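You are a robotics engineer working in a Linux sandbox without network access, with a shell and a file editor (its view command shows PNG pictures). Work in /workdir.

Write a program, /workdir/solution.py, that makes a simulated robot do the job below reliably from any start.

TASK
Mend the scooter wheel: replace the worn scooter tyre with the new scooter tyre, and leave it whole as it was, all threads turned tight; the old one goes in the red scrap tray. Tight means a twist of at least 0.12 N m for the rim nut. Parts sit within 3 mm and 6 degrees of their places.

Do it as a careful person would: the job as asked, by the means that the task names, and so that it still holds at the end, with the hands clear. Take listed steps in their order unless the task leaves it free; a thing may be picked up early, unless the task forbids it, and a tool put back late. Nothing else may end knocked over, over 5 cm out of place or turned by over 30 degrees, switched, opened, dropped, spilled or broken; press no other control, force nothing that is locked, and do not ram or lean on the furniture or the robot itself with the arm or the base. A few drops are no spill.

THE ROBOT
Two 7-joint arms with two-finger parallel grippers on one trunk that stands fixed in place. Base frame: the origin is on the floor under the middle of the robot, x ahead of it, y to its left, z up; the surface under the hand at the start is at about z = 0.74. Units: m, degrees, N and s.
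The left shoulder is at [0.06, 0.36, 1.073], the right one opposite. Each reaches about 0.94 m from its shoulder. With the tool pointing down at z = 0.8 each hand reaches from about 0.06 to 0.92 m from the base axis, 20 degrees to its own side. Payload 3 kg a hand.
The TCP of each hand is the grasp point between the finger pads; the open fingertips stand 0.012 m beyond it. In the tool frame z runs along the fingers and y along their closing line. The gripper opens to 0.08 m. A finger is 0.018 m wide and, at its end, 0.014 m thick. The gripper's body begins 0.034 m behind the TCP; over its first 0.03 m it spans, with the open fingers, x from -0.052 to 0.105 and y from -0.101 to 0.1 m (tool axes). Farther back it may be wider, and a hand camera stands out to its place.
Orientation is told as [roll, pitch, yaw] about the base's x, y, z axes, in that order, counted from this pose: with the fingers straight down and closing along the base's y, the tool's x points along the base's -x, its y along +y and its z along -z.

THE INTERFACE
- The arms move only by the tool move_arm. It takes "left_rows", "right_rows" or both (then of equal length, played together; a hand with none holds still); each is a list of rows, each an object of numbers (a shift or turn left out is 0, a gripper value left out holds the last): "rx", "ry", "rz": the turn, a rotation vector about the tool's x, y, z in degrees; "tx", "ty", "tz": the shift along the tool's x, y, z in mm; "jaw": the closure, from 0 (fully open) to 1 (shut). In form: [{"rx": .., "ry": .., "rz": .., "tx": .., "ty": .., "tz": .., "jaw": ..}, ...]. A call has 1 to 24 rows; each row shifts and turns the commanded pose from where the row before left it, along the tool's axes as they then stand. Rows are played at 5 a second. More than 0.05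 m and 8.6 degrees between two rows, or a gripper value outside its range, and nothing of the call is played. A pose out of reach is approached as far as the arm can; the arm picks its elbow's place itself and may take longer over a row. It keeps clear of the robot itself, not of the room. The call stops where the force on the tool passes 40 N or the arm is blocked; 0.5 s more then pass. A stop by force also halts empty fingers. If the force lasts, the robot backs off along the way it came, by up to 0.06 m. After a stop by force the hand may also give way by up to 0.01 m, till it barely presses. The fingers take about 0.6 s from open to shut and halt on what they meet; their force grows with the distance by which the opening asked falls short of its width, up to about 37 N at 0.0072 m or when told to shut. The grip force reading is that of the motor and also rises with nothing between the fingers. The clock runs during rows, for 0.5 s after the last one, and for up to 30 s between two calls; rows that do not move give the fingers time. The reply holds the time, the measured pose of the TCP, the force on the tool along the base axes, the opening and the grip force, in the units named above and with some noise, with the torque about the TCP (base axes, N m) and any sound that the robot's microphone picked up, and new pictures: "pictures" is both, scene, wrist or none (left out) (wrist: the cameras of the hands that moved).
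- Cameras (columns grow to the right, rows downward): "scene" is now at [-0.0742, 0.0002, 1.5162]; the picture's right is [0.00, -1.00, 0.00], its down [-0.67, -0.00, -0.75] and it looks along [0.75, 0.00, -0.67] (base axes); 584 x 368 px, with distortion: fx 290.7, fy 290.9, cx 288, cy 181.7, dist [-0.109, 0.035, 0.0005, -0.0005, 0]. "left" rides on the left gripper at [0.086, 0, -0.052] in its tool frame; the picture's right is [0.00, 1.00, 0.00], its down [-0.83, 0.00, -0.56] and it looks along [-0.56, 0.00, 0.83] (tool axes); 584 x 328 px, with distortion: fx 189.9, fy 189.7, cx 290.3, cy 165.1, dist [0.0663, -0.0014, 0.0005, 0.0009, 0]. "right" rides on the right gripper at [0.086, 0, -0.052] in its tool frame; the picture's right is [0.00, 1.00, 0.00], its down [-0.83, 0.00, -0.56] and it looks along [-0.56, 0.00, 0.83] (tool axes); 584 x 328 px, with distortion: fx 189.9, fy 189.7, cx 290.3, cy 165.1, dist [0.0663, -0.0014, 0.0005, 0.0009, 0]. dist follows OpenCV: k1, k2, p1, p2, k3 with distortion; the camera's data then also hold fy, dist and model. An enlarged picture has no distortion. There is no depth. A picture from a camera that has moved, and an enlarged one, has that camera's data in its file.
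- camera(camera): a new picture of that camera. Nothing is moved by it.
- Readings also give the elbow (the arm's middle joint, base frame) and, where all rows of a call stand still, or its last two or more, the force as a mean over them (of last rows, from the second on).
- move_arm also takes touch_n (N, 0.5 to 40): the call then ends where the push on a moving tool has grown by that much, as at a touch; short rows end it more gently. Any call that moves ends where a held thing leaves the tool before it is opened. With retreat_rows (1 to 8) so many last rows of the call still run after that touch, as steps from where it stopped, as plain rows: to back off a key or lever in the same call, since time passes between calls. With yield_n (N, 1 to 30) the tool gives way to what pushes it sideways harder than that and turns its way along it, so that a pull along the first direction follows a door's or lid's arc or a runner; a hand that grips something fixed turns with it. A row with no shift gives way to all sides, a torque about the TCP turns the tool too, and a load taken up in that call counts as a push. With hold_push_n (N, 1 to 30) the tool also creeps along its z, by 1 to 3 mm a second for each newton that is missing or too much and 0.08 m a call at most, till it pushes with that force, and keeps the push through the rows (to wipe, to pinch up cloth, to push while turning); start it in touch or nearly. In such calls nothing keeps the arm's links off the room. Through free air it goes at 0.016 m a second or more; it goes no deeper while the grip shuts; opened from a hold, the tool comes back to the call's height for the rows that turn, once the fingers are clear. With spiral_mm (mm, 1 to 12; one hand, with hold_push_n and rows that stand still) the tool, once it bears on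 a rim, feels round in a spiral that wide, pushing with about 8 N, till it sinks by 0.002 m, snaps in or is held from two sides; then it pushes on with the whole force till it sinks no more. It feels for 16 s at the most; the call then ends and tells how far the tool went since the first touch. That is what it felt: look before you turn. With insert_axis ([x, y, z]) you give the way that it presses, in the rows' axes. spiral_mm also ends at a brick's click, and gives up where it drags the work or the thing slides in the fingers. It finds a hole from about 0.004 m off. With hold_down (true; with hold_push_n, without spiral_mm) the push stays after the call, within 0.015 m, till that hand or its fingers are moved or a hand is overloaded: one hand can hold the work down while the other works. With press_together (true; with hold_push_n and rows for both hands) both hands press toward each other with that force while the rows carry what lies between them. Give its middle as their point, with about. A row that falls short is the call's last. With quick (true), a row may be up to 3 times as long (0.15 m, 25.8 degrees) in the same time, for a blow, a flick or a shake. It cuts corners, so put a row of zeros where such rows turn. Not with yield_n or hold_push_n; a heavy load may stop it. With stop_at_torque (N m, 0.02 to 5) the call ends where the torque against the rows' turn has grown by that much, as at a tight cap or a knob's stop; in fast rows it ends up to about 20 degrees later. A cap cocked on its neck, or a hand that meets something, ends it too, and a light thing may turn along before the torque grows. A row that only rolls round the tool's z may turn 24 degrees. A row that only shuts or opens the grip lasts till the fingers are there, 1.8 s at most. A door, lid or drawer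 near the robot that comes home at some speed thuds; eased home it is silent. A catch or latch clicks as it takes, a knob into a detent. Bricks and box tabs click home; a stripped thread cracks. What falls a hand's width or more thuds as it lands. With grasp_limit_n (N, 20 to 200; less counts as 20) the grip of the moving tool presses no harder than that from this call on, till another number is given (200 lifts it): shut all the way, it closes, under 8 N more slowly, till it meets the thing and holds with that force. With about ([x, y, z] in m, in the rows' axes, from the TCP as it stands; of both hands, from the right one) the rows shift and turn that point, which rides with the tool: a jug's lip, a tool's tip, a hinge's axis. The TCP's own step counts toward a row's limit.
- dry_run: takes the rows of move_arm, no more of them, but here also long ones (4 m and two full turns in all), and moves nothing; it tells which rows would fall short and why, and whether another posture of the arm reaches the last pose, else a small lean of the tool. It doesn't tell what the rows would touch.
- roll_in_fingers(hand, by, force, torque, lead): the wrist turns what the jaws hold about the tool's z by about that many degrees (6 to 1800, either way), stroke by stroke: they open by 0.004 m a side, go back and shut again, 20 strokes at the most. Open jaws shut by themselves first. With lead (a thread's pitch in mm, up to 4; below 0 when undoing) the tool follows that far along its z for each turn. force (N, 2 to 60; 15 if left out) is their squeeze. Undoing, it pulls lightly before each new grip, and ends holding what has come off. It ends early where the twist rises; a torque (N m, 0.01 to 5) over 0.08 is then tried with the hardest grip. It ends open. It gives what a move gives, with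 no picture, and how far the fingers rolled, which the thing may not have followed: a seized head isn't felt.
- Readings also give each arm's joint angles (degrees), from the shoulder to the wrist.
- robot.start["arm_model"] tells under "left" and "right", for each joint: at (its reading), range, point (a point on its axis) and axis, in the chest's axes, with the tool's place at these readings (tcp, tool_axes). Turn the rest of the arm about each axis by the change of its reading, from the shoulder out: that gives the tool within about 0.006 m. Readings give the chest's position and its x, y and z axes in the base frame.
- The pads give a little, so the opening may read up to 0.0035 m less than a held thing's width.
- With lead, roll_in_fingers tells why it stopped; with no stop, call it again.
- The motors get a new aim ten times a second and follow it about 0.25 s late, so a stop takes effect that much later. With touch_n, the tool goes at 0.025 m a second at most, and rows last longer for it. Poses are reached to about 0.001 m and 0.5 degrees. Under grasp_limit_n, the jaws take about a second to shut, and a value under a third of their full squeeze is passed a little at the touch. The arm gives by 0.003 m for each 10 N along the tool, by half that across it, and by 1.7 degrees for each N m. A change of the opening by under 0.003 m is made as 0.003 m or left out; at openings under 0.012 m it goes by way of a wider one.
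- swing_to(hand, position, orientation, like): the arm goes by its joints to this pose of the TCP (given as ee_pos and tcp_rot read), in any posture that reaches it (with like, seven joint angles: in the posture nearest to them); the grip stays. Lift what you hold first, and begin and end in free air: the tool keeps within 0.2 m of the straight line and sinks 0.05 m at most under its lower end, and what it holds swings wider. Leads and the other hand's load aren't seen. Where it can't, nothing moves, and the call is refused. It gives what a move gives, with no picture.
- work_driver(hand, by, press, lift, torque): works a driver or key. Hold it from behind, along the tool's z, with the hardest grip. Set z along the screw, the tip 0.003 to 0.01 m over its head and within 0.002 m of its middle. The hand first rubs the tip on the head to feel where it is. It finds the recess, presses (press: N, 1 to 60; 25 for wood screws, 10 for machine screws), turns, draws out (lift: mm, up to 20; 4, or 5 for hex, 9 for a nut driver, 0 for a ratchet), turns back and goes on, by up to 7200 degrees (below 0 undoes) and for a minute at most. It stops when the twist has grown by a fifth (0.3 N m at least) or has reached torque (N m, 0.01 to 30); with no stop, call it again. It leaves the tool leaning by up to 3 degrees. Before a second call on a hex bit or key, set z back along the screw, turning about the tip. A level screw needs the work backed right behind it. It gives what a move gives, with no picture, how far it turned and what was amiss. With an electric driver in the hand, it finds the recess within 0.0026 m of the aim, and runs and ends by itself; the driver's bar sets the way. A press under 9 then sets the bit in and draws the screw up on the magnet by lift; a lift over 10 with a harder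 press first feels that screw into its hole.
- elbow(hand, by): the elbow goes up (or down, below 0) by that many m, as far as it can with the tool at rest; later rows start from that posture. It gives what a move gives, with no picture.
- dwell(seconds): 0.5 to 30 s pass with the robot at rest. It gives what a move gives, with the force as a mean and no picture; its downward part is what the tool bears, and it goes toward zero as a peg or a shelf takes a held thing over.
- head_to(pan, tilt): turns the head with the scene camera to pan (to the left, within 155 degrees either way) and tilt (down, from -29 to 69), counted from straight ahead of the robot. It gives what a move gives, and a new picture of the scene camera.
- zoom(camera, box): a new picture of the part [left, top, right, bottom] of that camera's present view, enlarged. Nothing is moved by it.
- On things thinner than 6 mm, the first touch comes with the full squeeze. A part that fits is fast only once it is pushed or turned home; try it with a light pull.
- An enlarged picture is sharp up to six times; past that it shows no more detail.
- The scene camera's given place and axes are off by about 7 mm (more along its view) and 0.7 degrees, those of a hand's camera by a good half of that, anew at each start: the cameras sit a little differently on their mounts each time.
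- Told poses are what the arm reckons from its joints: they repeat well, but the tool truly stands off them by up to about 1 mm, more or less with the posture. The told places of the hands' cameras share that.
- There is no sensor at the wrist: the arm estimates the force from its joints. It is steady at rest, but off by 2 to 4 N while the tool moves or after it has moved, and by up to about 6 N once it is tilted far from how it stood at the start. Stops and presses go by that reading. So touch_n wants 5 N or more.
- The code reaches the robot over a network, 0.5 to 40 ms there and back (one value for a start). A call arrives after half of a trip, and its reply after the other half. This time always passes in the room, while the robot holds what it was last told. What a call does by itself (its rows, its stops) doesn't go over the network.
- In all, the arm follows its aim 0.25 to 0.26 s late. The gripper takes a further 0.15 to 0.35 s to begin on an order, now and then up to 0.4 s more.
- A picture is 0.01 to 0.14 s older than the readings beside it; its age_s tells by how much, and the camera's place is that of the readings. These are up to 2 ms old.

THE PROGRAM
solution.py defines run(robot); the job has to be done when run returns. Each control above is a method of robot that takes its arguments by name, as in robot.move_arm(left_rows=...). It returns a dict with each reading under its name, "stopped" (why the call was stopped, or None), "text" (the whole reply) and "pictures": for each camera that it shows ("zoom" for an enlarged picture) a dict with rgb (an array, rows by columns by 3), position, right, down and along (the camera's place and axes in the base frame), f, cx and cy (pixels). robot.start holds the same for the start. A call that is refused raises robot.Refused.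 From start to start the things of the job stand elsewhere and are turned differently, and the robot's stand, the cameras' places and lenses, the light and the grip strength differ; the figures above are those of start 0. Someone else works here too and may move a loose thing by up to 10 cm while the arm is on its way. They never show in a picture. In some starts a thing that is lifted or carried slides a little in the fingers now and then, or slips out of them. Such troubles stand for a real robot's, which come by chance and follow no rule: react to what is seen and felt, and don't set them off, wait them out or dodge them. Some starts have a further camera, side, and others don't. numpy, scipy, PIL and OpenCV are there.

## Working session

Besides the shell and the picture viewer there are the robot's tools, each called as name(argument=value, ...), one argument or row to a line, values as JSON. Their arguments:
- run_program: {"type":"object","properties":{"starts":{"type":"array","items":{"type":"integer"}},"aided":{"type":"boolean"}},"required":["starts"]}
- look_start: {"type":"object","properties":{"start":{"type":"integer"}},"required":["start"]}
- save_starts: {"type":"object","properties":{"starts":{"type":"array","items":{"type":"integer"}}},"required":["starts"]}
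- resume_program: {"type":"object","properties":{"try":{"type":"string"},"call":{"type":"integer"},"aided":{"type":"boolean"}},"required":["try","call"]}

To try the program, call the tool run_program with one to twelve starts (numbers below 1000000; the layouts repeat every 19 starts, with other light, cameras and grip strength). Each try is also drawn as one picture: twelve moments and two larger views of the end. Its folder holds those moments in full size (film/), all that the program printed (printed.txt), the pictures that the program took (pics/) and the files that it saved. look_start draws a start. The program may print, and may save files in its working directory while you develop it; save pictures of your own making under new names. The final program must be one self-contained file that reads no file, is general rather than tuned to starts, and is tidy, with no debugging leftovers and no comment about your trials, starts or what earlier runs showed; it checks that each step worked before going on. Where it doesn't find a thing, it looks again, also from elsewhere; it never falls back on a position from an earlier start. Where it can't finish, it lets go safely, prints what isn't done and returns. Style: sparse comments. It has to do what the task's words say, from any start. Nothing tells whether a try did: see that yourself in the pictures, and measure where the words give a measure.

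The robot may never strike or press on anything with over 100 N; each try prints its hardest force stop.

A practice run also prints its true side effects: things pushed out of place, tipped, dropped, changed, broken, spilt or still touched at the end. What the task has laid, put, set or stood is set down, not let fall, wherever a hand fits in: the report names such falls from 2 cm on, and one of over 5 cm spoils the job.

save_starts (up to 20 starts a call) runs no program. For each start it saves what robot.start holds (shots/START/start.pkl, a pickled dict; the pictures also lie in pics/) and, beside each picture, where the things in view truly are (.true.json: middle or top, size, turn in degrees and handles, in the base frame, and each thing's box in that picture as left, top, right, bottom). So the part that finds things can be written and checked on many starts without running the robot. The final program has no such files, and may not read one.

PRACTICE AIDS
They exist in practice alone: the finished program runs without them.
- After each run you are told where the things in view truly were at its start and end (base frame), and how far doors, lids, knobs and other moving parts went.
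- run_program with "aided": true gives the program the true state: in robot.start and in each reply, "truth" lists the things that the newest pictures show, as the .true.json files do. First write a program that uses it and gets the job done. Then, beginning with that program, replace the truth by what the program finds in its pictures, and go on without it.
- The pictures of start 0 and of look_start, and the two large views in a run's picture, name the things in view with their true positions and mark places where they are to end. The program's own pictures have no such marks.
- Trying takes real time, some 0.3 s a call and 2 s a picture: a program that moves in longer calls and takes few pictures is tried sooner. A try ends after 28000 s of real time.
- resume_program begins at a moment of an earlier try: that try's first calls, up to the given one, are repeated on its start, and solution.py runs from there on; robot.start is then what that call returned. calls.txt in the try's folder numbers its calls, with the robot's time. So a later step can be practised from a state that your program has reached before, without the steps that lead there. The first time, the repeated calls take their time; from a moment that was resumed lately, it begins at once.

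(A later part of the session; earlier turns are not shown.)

```bash
cd /workdir && sed -n '/^spare/,$p' runs/014_start2/log.txt | sed "s/'size': \[[^]]*\], //" | cut -c1-250; for s in 4 5 9; do echo == $s; grep -B4 -A6 MISHAP runs/014_start$s/log.txt | sed "s/'size': \[[^]]*\], //" | cut -c1-200; done
```

```text
spare 0.07666335819481884 [ 0.2939  0.0955 -0.9511]
in bore t 409.2 p [0.7394, 0.0298, 0.8246] r [0.2, 17.9, -161.6] F [0.5, 1.3, 0.7] Tz -0.19 w 0.056 0.1 err [-0.6 -0.2  3.1] 
spread t 415.2 p [0.7399, 0.03, 0.8248] r [0.2, 17.9, -161.6] F [-1.0, -1.1, -2.1] Tz -0.17 w 0.0732 0.1 err [-0.1  0.   3.3] 
tyre up t 417.1 p [0.7402, 0.0297, 0.8476] r [0.2, 17.8, -161.6] F [-1.7, -0.6, -7.8] Tz -0.31 w 0.0732 0.1 err [ 0.2 -0.3 26.1] 
  INHAND worn_lift (array([-8.7,  0.1, 28.7]), 0, np.float64(71.1)) 0.0732
  INHAND worn_low (array([-9.1,  0.3, 29.1]), 0, np.float64(71.6)) 0.0732
in tray t 428.9 p [0.8006, -0.3002, 0.7991] r [0.2, 18.0, -175.0] F [0.0, 0.9, -1.6] Tz -0.2 w 0.0732 0.1 err [ 0.6 -0.2  3.6] 
{'name': 'worn scooter tyre', 'centre': [0.8, -0.301, 0.769], 'yaw': -103.0, 'tilt': 0, 'foot_top_z': [0.744, 0.794]}
spread t 457.3 p [0.7512, 0.2933, 0.7913] r [0.0, 20.1, 179.5] F [0.7, -2.1, -1.7] Tz 0.17 w 0.073 0.0 err [ 0.2 -0.7 -0.2] 
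  INHAND new_lift (array([-9.7, -1. , 25.1]), 0, np.float64(1.5)) 0.073
  INHAND new_over (array([-9.6, -1.8, 24.8]), 0, np.float64(2.0)) 0.073
above new t 468.2 p [0.7398, 0.0306, 0.8456] r [0.1, 20.0, 165.5] F [2.2, -1.0, -5.8] Tz 0.22 w 0.073 0.0 err [-0.2  0.6 -0.9] 
insert new t 471.5 p [0.7407, 0.0294, 0.8215] r [0.1, 20.0, 165.0] F [1.4, -0.6, -2.6] Tz 0.18 w 0.073 0.1 err [ 0.7 -0.6  0. ] 
  INHAND new_in (array([-9.2, -1.7, 24.9]), 0, np.float64(2.0)) 0.073
  TYRE {'name': 'new scooter tyre', 'centre': [0.741, 0.031, 0.795], 'yaw': 166.0, 'tilt': 0, 'foot_top_z': [0.77, 0.82]}
rim grip t 488.2 p [0.6348, -0.1138, 0.7697] r [0.0, -0.1, 20.2] F [0.8, -0.5, -0.9] Tz 0.06 w 0.0295 33.7 err [-0.2  0.2 -0.1] 
  INHAND rim_lift (array([-0.3,  1. , 15.6]), 0, np.float64(-90.7)) 0.0295
  INHAND rim_over (array([ 0.3,  1. , 15.6]), 0, np.float64(-90.3)) 0.0295
above rim t 496.9 p [0.7403, 0.0296, 0.8606] r [0.3, -0.1, 0.3] F [2.7, -3.6, -2.0] Tz 0.14 w 0.0295 34.1 err [ 0.3 -0.4 -0.2] 
insert rim t 499.9 p [0.7403, 0.0297, 0.8413] r [0.0, -0.1, -0.2] F [3.1, -4.5, -3.1] Tz -0.08 w 0.0297 34.4 err [ 0.3 -0.3  3.5] 
0491, -0.3289, 1.379]
left joints allow a turn about the tool's z of: [250.0, -110.0]
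the left tool went since the first touch: [-0.0001, -0.0014, -0.0014]
chest position: [-0.0, 0.0002, 1.0728]
chest axes: [[1.0, 0.0, 0.0001], [0.0, 1.0, -0.0002], [-0.0001, 0.0002, 1.0]]
head pan, tilt: [1.4, 40.7]
SPIRAL rim t 517.5 p [0.7402, 0.0282, 0.8358] r [-0.1, 0.2, 3.8] F [2.8, 11.8, 5.3] Tz 0.0 w 0.0295 34.1 err [ 0.2 -1.8 -2. ] 
insert rim t 518.4 p [0.7397, 0.0283, 0.8358] r [-0.1, 0.1, 3.8] F [0.4, 1.5, 0.4] Tz -0.2 w 0.0297 34.3 err [-0.3 -1.7 -2. ] 
  INHAND rim_in (array([ 0.6,  0.8, 13.8]), 0, np.float64(-93.8)) 0.0297
  RIM {'name': 'outer rim half', 'centre': [0.739, 0.029, 0.822], 'yaw': -90.0, 'tilt': 0, 'foot_top_z': [0.808, 0.836]}
MOVED rim nut [0.815 0.16 ] {'name': 'rim nut', 'centre': [0.832, 0.113, 0.751], 'yaw': -3.0, 'tilt': 0, 'foot_top_z': [0.74, 0.762]}
MOVED rim nut [0.832 0.113] {'name': 'rim nut', 'centre': [0.836, 0.099, 0.751], 'yaw': -3.0, 'tilt': 0, 'foot_top_z': [0.74, 0.762]}
nut grip t 538.7 p [0.8264, 0.1062, 0.8211] r [0.5, 0.2, -127.7] F [2.6, 0.6, 0.2] Tz 0.14 w 0.0 25.9 err [-9.6  7.2 56.6] 
  INHAND nut_lift (array([ 0.3, 11.6, 66.6]), 0, np.float64(126.8)) 0.0
  INHAND nut_over (array([-75.2, -39.1, 135.4]), 0, np.float64(-63.2)) 0.0
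above nut t 548.7 p [0.7638, 0.0536, 0.8674] r [0.2, -0.3, 60.0] F [1.8, 0.3, -2.0] Tz 0.18 w 0.0 26.8 err [-0.2 -0.4 -0.1] 
insert nut t 550.6 p [0.7644, 0.0537, 0.8536] r [-0.1, 0.1, 60.0] F [2.1, 0.7, -1.9] Tz 0.12 w 0.0 26.5 err [ 0.4 -0.3 -2.9] 
  INHAND nut_in (array([-75.2, -39.2, 102.5]), 0, np.float64(-63.0)) 0.0
  do 0 [0.74, 0.762] [0.0001 0.0009 0.8552]
  do 3 [0.74, 0.762] [0.0002 0.0003 0.8532]
  do 7 [0.74, 0.762] [0.0003 0.0002 0.8501]
  fine 0.0075 [(0, -0.01), (0, 0.23), (0, 0.13), (0, 0.16), (0, 0.16), (0, 0.0), (0, 0.25), (0, 0.28), (0, 0.17), (0, 0.06), (0, 0.08), (0, 0.11), (0, 0.13), (0, 0.26), (0, 0.02), (0, 0.23), (0, 0.37), (0, 0.14), (0, 0.12), (0, 0.16)]
  fine 0.0075 [(0, 0.18), (0, 0.32), (0, 0.23), (0, 0.13), (0, 0.18), (0, 0.05), (0, 0.23), (0, 0.13), (0, 0.21), (0, 0.04), (0, 0.09), (0, 0.13), (0, 0.13), (0, 0.15), (0, 0.17), (0, 0.08), (0, 0.13), (0, 0.08), (0, 0.22), (0, 0.14)]
  fine 0.0075 [(0, 0.11), (0, 0.28), (0, 0.25), (0, 0.22), (0, 0.06), (0, 0.06), (0, 0.16), (0, 0.01), (0, 0.03), (0, 0.07), (0, -0.01), (0, 0.19), (0, 0.12), (0, 0.18), (0, 0.18), (0, 0.14), (0, 0.31), (0, 0.28), (0, 0.34), (0, 0.24)]
MISHAP stopped in row 1 (left hand): the force on the tool passed its limit at 49 N (the readings are from after the stop); the commanded pose is now the measured one rim nut
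at t 677.8 p [0.7644, 0.0542, 0.8494] r [0.2, 0.4, 60.6] F [2.2, 0.3, -1.2] Tz 0.12 w 0.0075 28.6  
{'name': 'rim nut', 'centre': [0.685, 0.171, 0.751], 'yaw': 30.0, 'tilt': 0, 'foot_top_z': [0.74, 0.762]}
{'name': 'rim nut', 'centre': [0.646, 0.201, 0.751], 'yaw': 30.0, 'tilt': 0, 'foot_top_z': [0.74, 0.762]}
{'name': 'rim nut', 'centre': [0.642, 0.146, 0.751], 'yaw': 30.0, 'tilt': 0, 'foot_top_z': [0.74, 0.762]}
== 4
  undo 7 {'name': 'rim nut', 'centre': [0.716, 0.006, 0.843], 'yaw': 31.0, 'tilt': 0, 'foot_top_z': [0.832, 0.854]}
  undo 8 {'name': 'rim nut', 'centre': [0.716, 0.006, 0.843], 'yaw': -89.0, 'tilt': 0, 'foot_top_z': [0.832, 0.854]}
undone t 278.7 p [0.7155, 0.0069, 0.8566] r [0.1, -0.2, -59.9] F [0.4, -2.5, -0.1] Tz 0.0 w 0.0144 38.7 err [-0.5  0.9  7.6] 
  INHAND nut_lift (array([-0.1, -0.2, 13.4]), 1, np.float64(90.1)) 0.0144
MISHAP stopped in row 5 (left hand): the held thing left the tool; the commanded pose is now the measured one rim nut
at t 282.8 p [0.6951, 0.1135, 0.8866] r [-0.1, 0.0, -60.1] F [0.0, -0.2, 0.3] Tz -0.02 w 0.0 29.8  
{'name': 'rim nut', 'centre': [0.815, 0.161, 0.751], 'yaw': -5.0, 'tilt': 0, 'foot_top_z': [0.74, 0.762]}
{'name': 'rim nut', 'centre': [0.74, 0.181, 0.751], 'yaw': 25.0, 'tilt': 0, 'foot_top_z': [0.74, 0.762]}
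{'name': 'rim nut', 'centre': [0.716, 0.054, 0.835], 'yaw': -90.0, 'tilt': 0, 'foot_top_z': [0.824, 0.846]}
{'name': 'rim nut', 'centre': [0.706, 0.072, 0.835], 'yaw': 38.0, 'tilt': 0, 'foot_top_z': [0.824, 0.846]}
== 5
  undo 7 {'name': 'rim nut', 'centre': [0.764, -0.094, 0.843], 'yaw': 31.0, 'tilt': 0, 'foot_top_z': [0.832, 0.854]}
  undo 8 {'name': 'rim nut', 'centre': [0.764, -0.094, 0.843], 'yaw': -89.0, 'tilt': 0, 'foot_top_z': [0.832, 0.854]}
undone t 201.7 p [0.764, -0.0944, 0.8566] r [-0.1, -0.3, 60.4] F [-1.5, -1.1, -0.6] Tz -0.07 w 0.0144 39.0 err [ 0.  -0.4  7.6] 
  INHAND nut_lift (array([ 0.2, -0.2, 12.9]), 0, np.float64(-30.3)) 0.0144
MISHAP stopped in row 5 (right hand): the held thing left the tool; the commanded pose is now the measured one rim nut
at t 205.9 p [0.815, -0.2005, 0.8864] r [0.0, -0.2, 95.1] F [-0.3, -3.5, -0.1] Tz -0.16 w 0.0 30.2  heard: thud
{'name': 'rim nut', 'centre': [0.78, -0.245, 0.751], 'yaw': -143.0, 'tilt': 180, 'foot_top_z': [0.74, 0.762]}
{'name': 'rim nut', 'centre': [0.735, -0.221, 0.751], 'yaw': 35.0, 'tilt': 0, 'foot_top_z': [0.74, 0.762]}
{'name': 'rim nut', 'centre': [0.716, -0.046, 0.835], 'yaw': -90.0, 'tilt': 0, 'foot_top_z': [0.824, 0.846]}
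{'name': 'rim nut', 'centre': [0.716, -0.094, 0.836], 'yaw': -90.0, 'tilt': 0, 'foot_top_z': [0.825, 0.847]}
== 9
  undo 7 {'name': 'rim nut', 'centre': [0.814, 0.106, 0.843], 'yaw': 30.0, 'tilt': 0, 'foot_top_z': [0.832, 0.854]}
  undo 8 {'name': 'rim nut', 'centre': [0.814, 0.106, 0.843], 'yaw': -90.0, 'tilt': 0, 'foot_top_z': [0.832, 0.854]}
undone t 203.4 p [0.8139, 0.1056, 0.8561] r [0.0, 0.2, -60.1] F [0.8, 0.4, 0.2] Tz -0.06 w 0.0144 37.5 err [-0.1 -0.4  7.1] 
  INHAND nut_lift (array([ 0.3,  0.2, 12.8]), 0, np.float64(90.3)) 0.0144
MISHAP stopped in row 3 (left hand): the held thing left the tool; the commanded pose is now the measured one rim nut
at t 209.8 p [0.7347, 0.2689, 0.8376] r [-0.2, -0.3, -59.8] F [-0.3, 0.0, 0.3] Tz 0.06 w 0.0 29.1  heard: thud
{'name': 'rim nut', 'centre': [0.744, 0.247, 0.749], 'yaw': 29.0, 'tilt': 96, 'foot_top_z': [0.735, 0.763]}
{'name': 'rim nut', 'centre': [0.791, 0.28, 0.751], 'yaw': 25.0, 'tilt': 0, 'foot_top_z': [0.74, 0.762]}
{'name': 'rim nut', 'centre': [0.766, 0.154, 0.835], 'yaw': -90.0, 'tilt': 0, 'foot_top_z': [0.824, 0.846]}
{'name': 'rim nut', 'centre': [0.766, 0.106, 0.836], 'yaw': -90.0, 'tilt': 0, 'foot_top_z': [0.825, 0.847]}
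```

```bash
cd /workdir && for s in 0 1 2 3 4 5 6 7 8 9 13 14; do echo -n "$s: "; grep -E "INHAND (nut|trim|rim)_(lift|low)" runs/014_start$s/log.txt | head -12 | sed -E 's/.*INHAND (.)[a-z]*_(..)[a-z]* \(array\(\[(.*)\]\), (.*), np.float64\((.*)\)\) .*/\1\2[\3]\4/; s/ //g' | tr '\n' ' '; echo; done; grep -h "undo 7" runs/014_start*/log.txt | sed 's/.*foot_top_z//' | sort | uniq -c;  grep -h "undo 3" runs/014_start*/log.txt | sed 's/.*foot_top_z//' | sort | uniq -c; grep -h "^pop" runs/014_start*/log.txt | sed 's/.* w //' | tr '\n' ';'; grep -h "^set " runs/014_start*/log.txt | sed -E 's/set (...).* F \[.*, (.*)\] Tz.*err (.*)/\1 \2 \3/' | sort | awk '{printf "%s; ", $0}' | cut -c1-2500; grep -h "^at nut" runs/014_start*/log.txt | sed 's/.*err//' | tr -d '\n'
```

```text
0: tli[0.5,-0.1,19.7]0 tlo[-0.4,0.2,19.4]0 nli[0.4,-0.8,12.5]0 nlo[0.8,0.1,13.2]0 nli[-0.2,-0.,12.6]0 nlo[0.7,0.,13.]0 nli[0.3,-0.1,12.6]1 nlo[0.5,-0.5,11.9]1 nli[0.2,0.6,13.8]0 nlo[-0.1,0.,15.]1 rli[-1.,0.2,15.8]1 rlo[-0.6,-0.2,15.6]0 
1: tli[0.2,-0.2,20.1]0 tlo[0.5,0.1,20.3]0 nli[-0.1,0.2,12.3]0 nlo[0.1,0.2,12.8]0 nli[0.3,-0.1,12.8]0 nlo[0.8,0.5,12.5]0 nli[0.6,0.3,12.5]1 nlo[0.3,0.,14.4]1 nli[-1.,0.3,13.5]1 nlo[-0.9,0.3,13.7]1 rli[0.1,0.1,16.3]1 rlo[-0.3,0.8,15.9]0 
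2: tli[0.2,1.9,20.5]0 tlo[0.9,1.9,20.4]0 nli[0.3,1.5,11.4]1 nlo[1.,-0.,10.9]1 nli[0.3,0.9,13.]1 nlo[0.4,1.,13.5]1 nli[0.2,1.6,12.7]1 nlo[-0.2,1.4,12.3]1 nli[0.7,1.7,12.5]1 nlo[0.9,0.7,14.7]0 rli[0.2,1.7,16.9]0 rlo[-1.1,0.4,16.1]0 
3: tli[0.1,0.5,20.1]0 tlo[-0.1,-0.,20.5]1 nli[-0.4,-0.4,12.6]0 nlo[-0.3,0.2,12.5]0 nli[0.3,-0.5,13.2]1 nlo[0.7,0.3,12.8]1 nli[0.4,0.2,12.6]0 nlo[-0.,-0.1,12.8]1 nli[0.7,-0.1,14.]1 nlo[1.,0.6,14.3]1 rli[0.9,-0.2,16.7]0 rlo[-0.2,-0.3,16.5]0 
4: tli[0.6,0.2,19.2]0 tlo[-0.2,-0.,19.2]0 nli[0.9,-0.4,12.1]0 nlo[0.6,-0.1,12.6]0 nli[0.1,-0.8,12.4]0 nlo[-0.1,0.,13.]0 nli[-0.1,-0.2,13.4]1 
5: tli[-0.5,0.3,19.7]1 tlo[-0.2,-0.1,19.2]0 nli[0.3,0.3,13.8]0 nlo[0.5,-0.1,13.3]0 nli[0.2,-0.2,12.9]0 
6: tli[-0.2,-0.3,20.9]1 tlo[-0.3,-0.2,20.5]1 nli[-0.5,0.4,12.4]0 nlo[-0.5,0.1,12.7]0 nli[-0.3,-0.4,13.2]1 nlo[0.1,0.3,13.4]0 nli[-1.2,-0.1,13.3]1 nlo[-0.7,0.4,12.8]1 nli[-0.4,-0.,14.6]1 nlo[-0.2,0.2,14.5]1 rli[0.2,-0.5,16.7]0 rlo[1.1,-0.6,16.8]0 
7: tli[0.2,0.2,21.2]1 tlo[-0.1,-0.3,20.5]1 nli[-0.7,0.2,12.8]0 nlo[-0.3,0.1,12.9]1 nli[0.2,0.3,11.9]1 nlo[0.1,0.6,12.9]0 nli[0.1,-0.,12.7]0 nlo[0.,-0.3,13.1]0 nli[0.2,-0.,14.6]1 nlo[-0.4,-0.1,13.9]1 rli[0.2,0.5,14.5]0 rlo[-0.6,0.3,15.1]1 
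8: tli[0.1,0.1,20.7]0 tlo[-0.5,0.2,21.]0 nli[0.1,0.4,12.8]0 nlo[0.5,0.2,12.2]0 nli[-0.2,0.3,11.9]0 nlo[0.2,-0.1,12.1]0 nli[0.4,0.6,11.3]0 nlo[0.4,0.6,11.5]0 nli[-1.6,0.4,13.]0 nlo[-0.9,0.2,13.2]1 rli[0.2,-0.1,16.]0 rlo[0.2,-0.8,16.2]1 
9: tli[0.1,-0.,19.8]0 tlo[0.5,0.9,19.6]0 nli[-0.2,0.4,12.]0 nlo[0.4,0.3,12.5]0 nli[0.3,0.2,12.8]0 
13: tli[0.1,-1.1,20.3]0 tlo[0.6,-0.6,20.4]0 nli[0.9,-0.5,12.4]0 nlo[1.6,-0.3,13.5]0 nli[1.4,-0.8,12.6]0 nlo[1.8,-0.6,13.5]0 nli[0.9,-0.4,13.1]0 nlo[0.4,-0.4,13.3]0 nli[0.7,-0.6,13.7]0 nlo[0.7,0.2,13.]1 rli[-0.4,-1.,16.1]1 rlo[-0.7,-0.1,15.8]0 
14: tli[0.5,0.3,19.8]0 tlo[0.6,0.7,20.]1 nli[0.3,-0.2,12.9]0 nlo[0.2,-0.3,12.7]0 nli[-0.2,0.1,12.9]1 nlo[0.5,-0.2,12.6]1 nli[-0.4,0.3,13.]0 nlo[-0.,-0.2,12.8]0 nli[-0.7,0.2,13.6]0 nlo[-0.4,-0.4,13.5]0 rli[0.2,0.1,17.3]1 rlo[-0.5,0.1,17.2]0 
      9 ': [0.831, 0.853]}
     34 ': [0.832, 0.854]}
      9 ': [0.827, 0.849]}
     34 ': [0.828, 0.85]}
0.033 37.1  heard: pop;0.0329 39.0  heard: pop;0.033 36.8  heard: pop;0.0329 41.6  heard: pop;0.033 34.2  ;0.0331 33.8  heard: pop;0.0331 38.6  heard: pop;0.0328 39.2  heard: pop;0.0329 38.9  heard: pop;0.033 35.8  heard: pop;0.0329 39.1  heard: pop;0.0328 36.8  heard: pop;nut -0.2 [ 0.3 -0.   0.8] ; nut -0.2 [-0.1  0.3 -0.9] ; nut -0.4 [ 0.3 -0.  -0.5] ; nut -0.7 [ 0.5 -0.4 -0.1] ; nut -0.8 [ 0.4 -0.2  0.7] ; nut -1.1 [ 1.3  0.9 -1. ] ; nut -1.5 [0.6 0.1 1.2] ; nut 0.0 [ 0.3 -0.3 -0.1] ; nut 0.0 [ 0.9 -0.2  0.2] ; nut 0.0 [-0.3  0.1 -0.3] ; nut 0.2 [ 0.6 -0.  -0.5] ; nut 0.3 [-0.1 -0.  -1.1] ; nut 0.4 [ 0.1 -0.  -0.4] ; nut 0.4 [ 0.1 -0.2 -0.5] ; nut 0.4 [ 0.3 -0.8 -0.7] ; nut 0.4 [ 0.7 -0.  -0.5] ; nut 0.4 [-0.  -0.5 -0.6] ; nut 0.8 [ 0.2  0.1 -0.5] ; nut 1.0 [-0.3  0.2 -0.8] ; nut 1.1 [ 0.1  0.8 -1.5] ; nut 1.2 [ 0.3 -0.2 -0.2] ; nut 1.2 [-0.2  0.3 -0.8] ; nut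 1.3 [-0.1 -0.1  1.3] ; nut 1.4 [ 0.4  0.7 -1. ] ; nut 1.4 [ 1.1  0.3 -0.4] ; nut 1.4 [-0.1 -0.5 -1.3] ; nut 1.5 [-0.3  0.4 -0.5] ; nut 1.6 [ 0.4  0.1 -0.7] ; nut 1.6 [-0.6  0.6  0.2] ; nut 1.7 [-0.3  0.2 -0.6] ; nut 1.9 [ 0.1 -0.  -0.8] ; nut 1.9 [-0.3  0.4  0.7] ; nut 2.1 [ 0.4 -0.2 -0.8] ; nut 2.2 [ 0.4  0.6 -0.6] ; nut 2.2 [ 0.4  0.8 -0.8] ; nut 2.2 [ 0.5 -0.5  0.2] ; nut 2.8 [ 0.4  0.4 -1.8] ; nut 3.1 [-0.  -0.4 -1.1] ; nut 3.7 [ 0.4  0.1 -2.5] ; nut 4.9 [ 0.4  0.8 -0.6] ; rim -0.4 [-0.6 -1.   0.1] ; rim -0.6 [ 0.1 -0.1  0.3] ; rim -1.0 [-0.1 -0.4  1.2] ; rim -1.2 [-0.  -0.3  0.3] ; rim -1.3 [ 0.5 -0.8  1. ] ; rim -2.3 [ 0.1 -0.2  0.7] ; rim 0.8 [-0.2  0.7 -1. ] ; rim 1.0 [ 0.8  0.2 -0.4] ; rim 1.8 [0.1 0.5 0.9] ; tri -0.3 [ 0.6 -0.4 -1. ] ; tri 0.1 [-0.3 -0.2 -0.2] ; tri 0.2 [0.2 0.1 0.1] ; tri 0.5 [ 0.2  0.9 -0.2] ; tri 0.5 [-0. -0.  0.] ; tri 0.6 [-0.2  0.3  0. ] ; tri 1.2 [ 0.7 -0.2  0.2] ; tri 1.4 [0.3 0.3 1. ] ; tri 1.6 [ 0.6  0.9 -0.4] ; tri 1.7 [ 0.1 -0.4 -0.4] ; tri 1.7 [0.2 0.3 0.4] ; tri 3.0 [-0.   0.2 -0.8] ; 
 [-0.2 -0.3  0.1]  [-0.4  0.2  0. ]  [ 0.2 -0.6  0.1]  [-0.5 -0.1 -0.6]  [ 0.1  0.6 -0.4]  [ 0.  -0.8 -0.2]  [-0.4  0.4  0.6]  [ 0.3 -0.   0.1]  [-0.6  0.6 -0.2]  [ 0.  -0.2 -0.4]  [0.1 0.  0. ]  [-0.6  0.6  0. ]  [-0.4 -0.8  0.5]  [ 0.5  0.2 -0.6]  [-0.1  0.2 -0.6]  [ 0.4 -0.6 -0.2]  [ 0.1 -0.5 -0.2]  [ 0.1  0.1 -0.3]  [-0.4 -0.8  0. ]  [ 0.  -0.3 -0.5]  [ 0.3  0.3 -0.3]  [-0.4 -0.4 -0.2]  [ 0.   0.1 -0.2]  [-0.2  1.   0.1]  [-0.3 -0.5  0.1]  [-0.5  0.5 -0.5]  [0.  0.8 0. ]  [ 0.8 -0.6  0.1]  [ 0.  -0.2  0.3]  [-0.2 -0.4  0.3]  [0.1 0.1 0.1]  [ 0.9 -0.8  0.2]  [-0.2 -0.2  0.2]  [ 0.1  0.2 -0.4]  [-0.1 -0.6 -0.2]  [-0.1  0.1 -0.2]  [0.4 0.2 0.5]  [-0.3  0.1 -0.5]  [-0.2 -0.6 -0.2]  [-0.1  0.3 -0.3]  [ 0.4  0.1 -0.1]  [-0.6 -0.9 -0.3]  [-0.3 -0.3 -0.2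] 
```

```bash
cd /workdir && ls runs/014_start2/*.pkl | xargs -n1 basename | sed 's/.pkl//' | tr '\n' ' '; cat > dev/show.py <<'E'
import sys,pickle,cv2,glob,numpy as np
def load(f):
    p=pickle.load(open(f,'rb'))
    if p['rgb'].ndim<3: p['rgb']=cv2.imdecode(p['rgb'],1)
    p['file']=f; return p
def mont(ims,cols,out='/tmp/a.png',sc=1.0,labels=None):
    ims=[cv2.resize(i,None,fx=sc,fy=sc,interpolation=cv2.INTER_AREA if sc<1 else cv2.INTER_CUBIC) for i in ims]
    h=max(i.shape[0] for i in ims); w=max(i.shape[1] for i in ims); M=np.zeros((h*((len(ims)+cols-1)//cols),w*cols,3),np.uint8)
    for k,i in enumerate(ims):
        if i.ndim==2: i=np.dstack([i]*3)
        i=np.ascontiguousarray(i)
        if labels: cv2.putText(i,labels[k],(3,12),0,0.4,(255,255,0),1)
        M[k//cols*h:k//cols*h+i.shape[0],k%cols*w:k%cols*w+i.shape[1]]=i
    cv2.imwrite(out,M[...,::-1])
if __name__=='__main__':
    fs=sys.argv[3:]; mont([load(f)['rgb'] for f in fs],int(sys.argv[1]),sc=float(sys.argv[2]),labels=[f[-34:-4] for f in fs])
E
python3 dev/show.py 3 1 runs/014_start2/{001_*,004_*,*worn_on*,*worn_lift*,*worn_low_wide*,*tray2*,*_new.pkl,*new_over*,*rim_over*}  runs/014_start5/*lost*  runs/014_start4/*lost_wide* runs/014_start9/*lost_wide* runs/014_start9/01[78]_*
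```

```text
000_scene 001_scenez 002_scenew 003_cal_high 004_cal 005_cal_high 006_cal 007_cal 008_cal 009_trim_lift 010_trim_low 011_trim_parked 012_nuts_on 013_undo 014_undo 015_undo 016_nut_lift 017_nut_low 018_nut_parked 019_nuts_on 020_undo 021_undo 022_undo 023_nut_lift 024_nut_low 025_nut_parked 026_nuts_on 027_undo 028_undo 029_undo 030_nut_lift 031_nut_low 032_nut_parked 033_nuts_on 034_undo 035_undo 036_undo 037_nut_lift 038_nut_low 039_nut_parked 040_rim_on 041_rim_lift 042_rim_low 043_rim_parked 044_worn_on 045_worn_lift 046_tray 047_worn_low 048_worn_low_wide 049_tray2 050_worn_tray 051_scene_mid 052_new 053_new_lift 054_new_over 055_new_in 056_new_on 057_rim_table 058_rim_lift 059_rim_over 060_rim_in 061_rim_back 062_nut_table 063_nut_table_wide 064_nut_table 065_nut_table_wide 066_nut_table 067_nut_table2 068_nut_lift 069_nut_over 070_nut_in 071_do 072_do 073_do 074_lost_wide 075_lost_scene 
```

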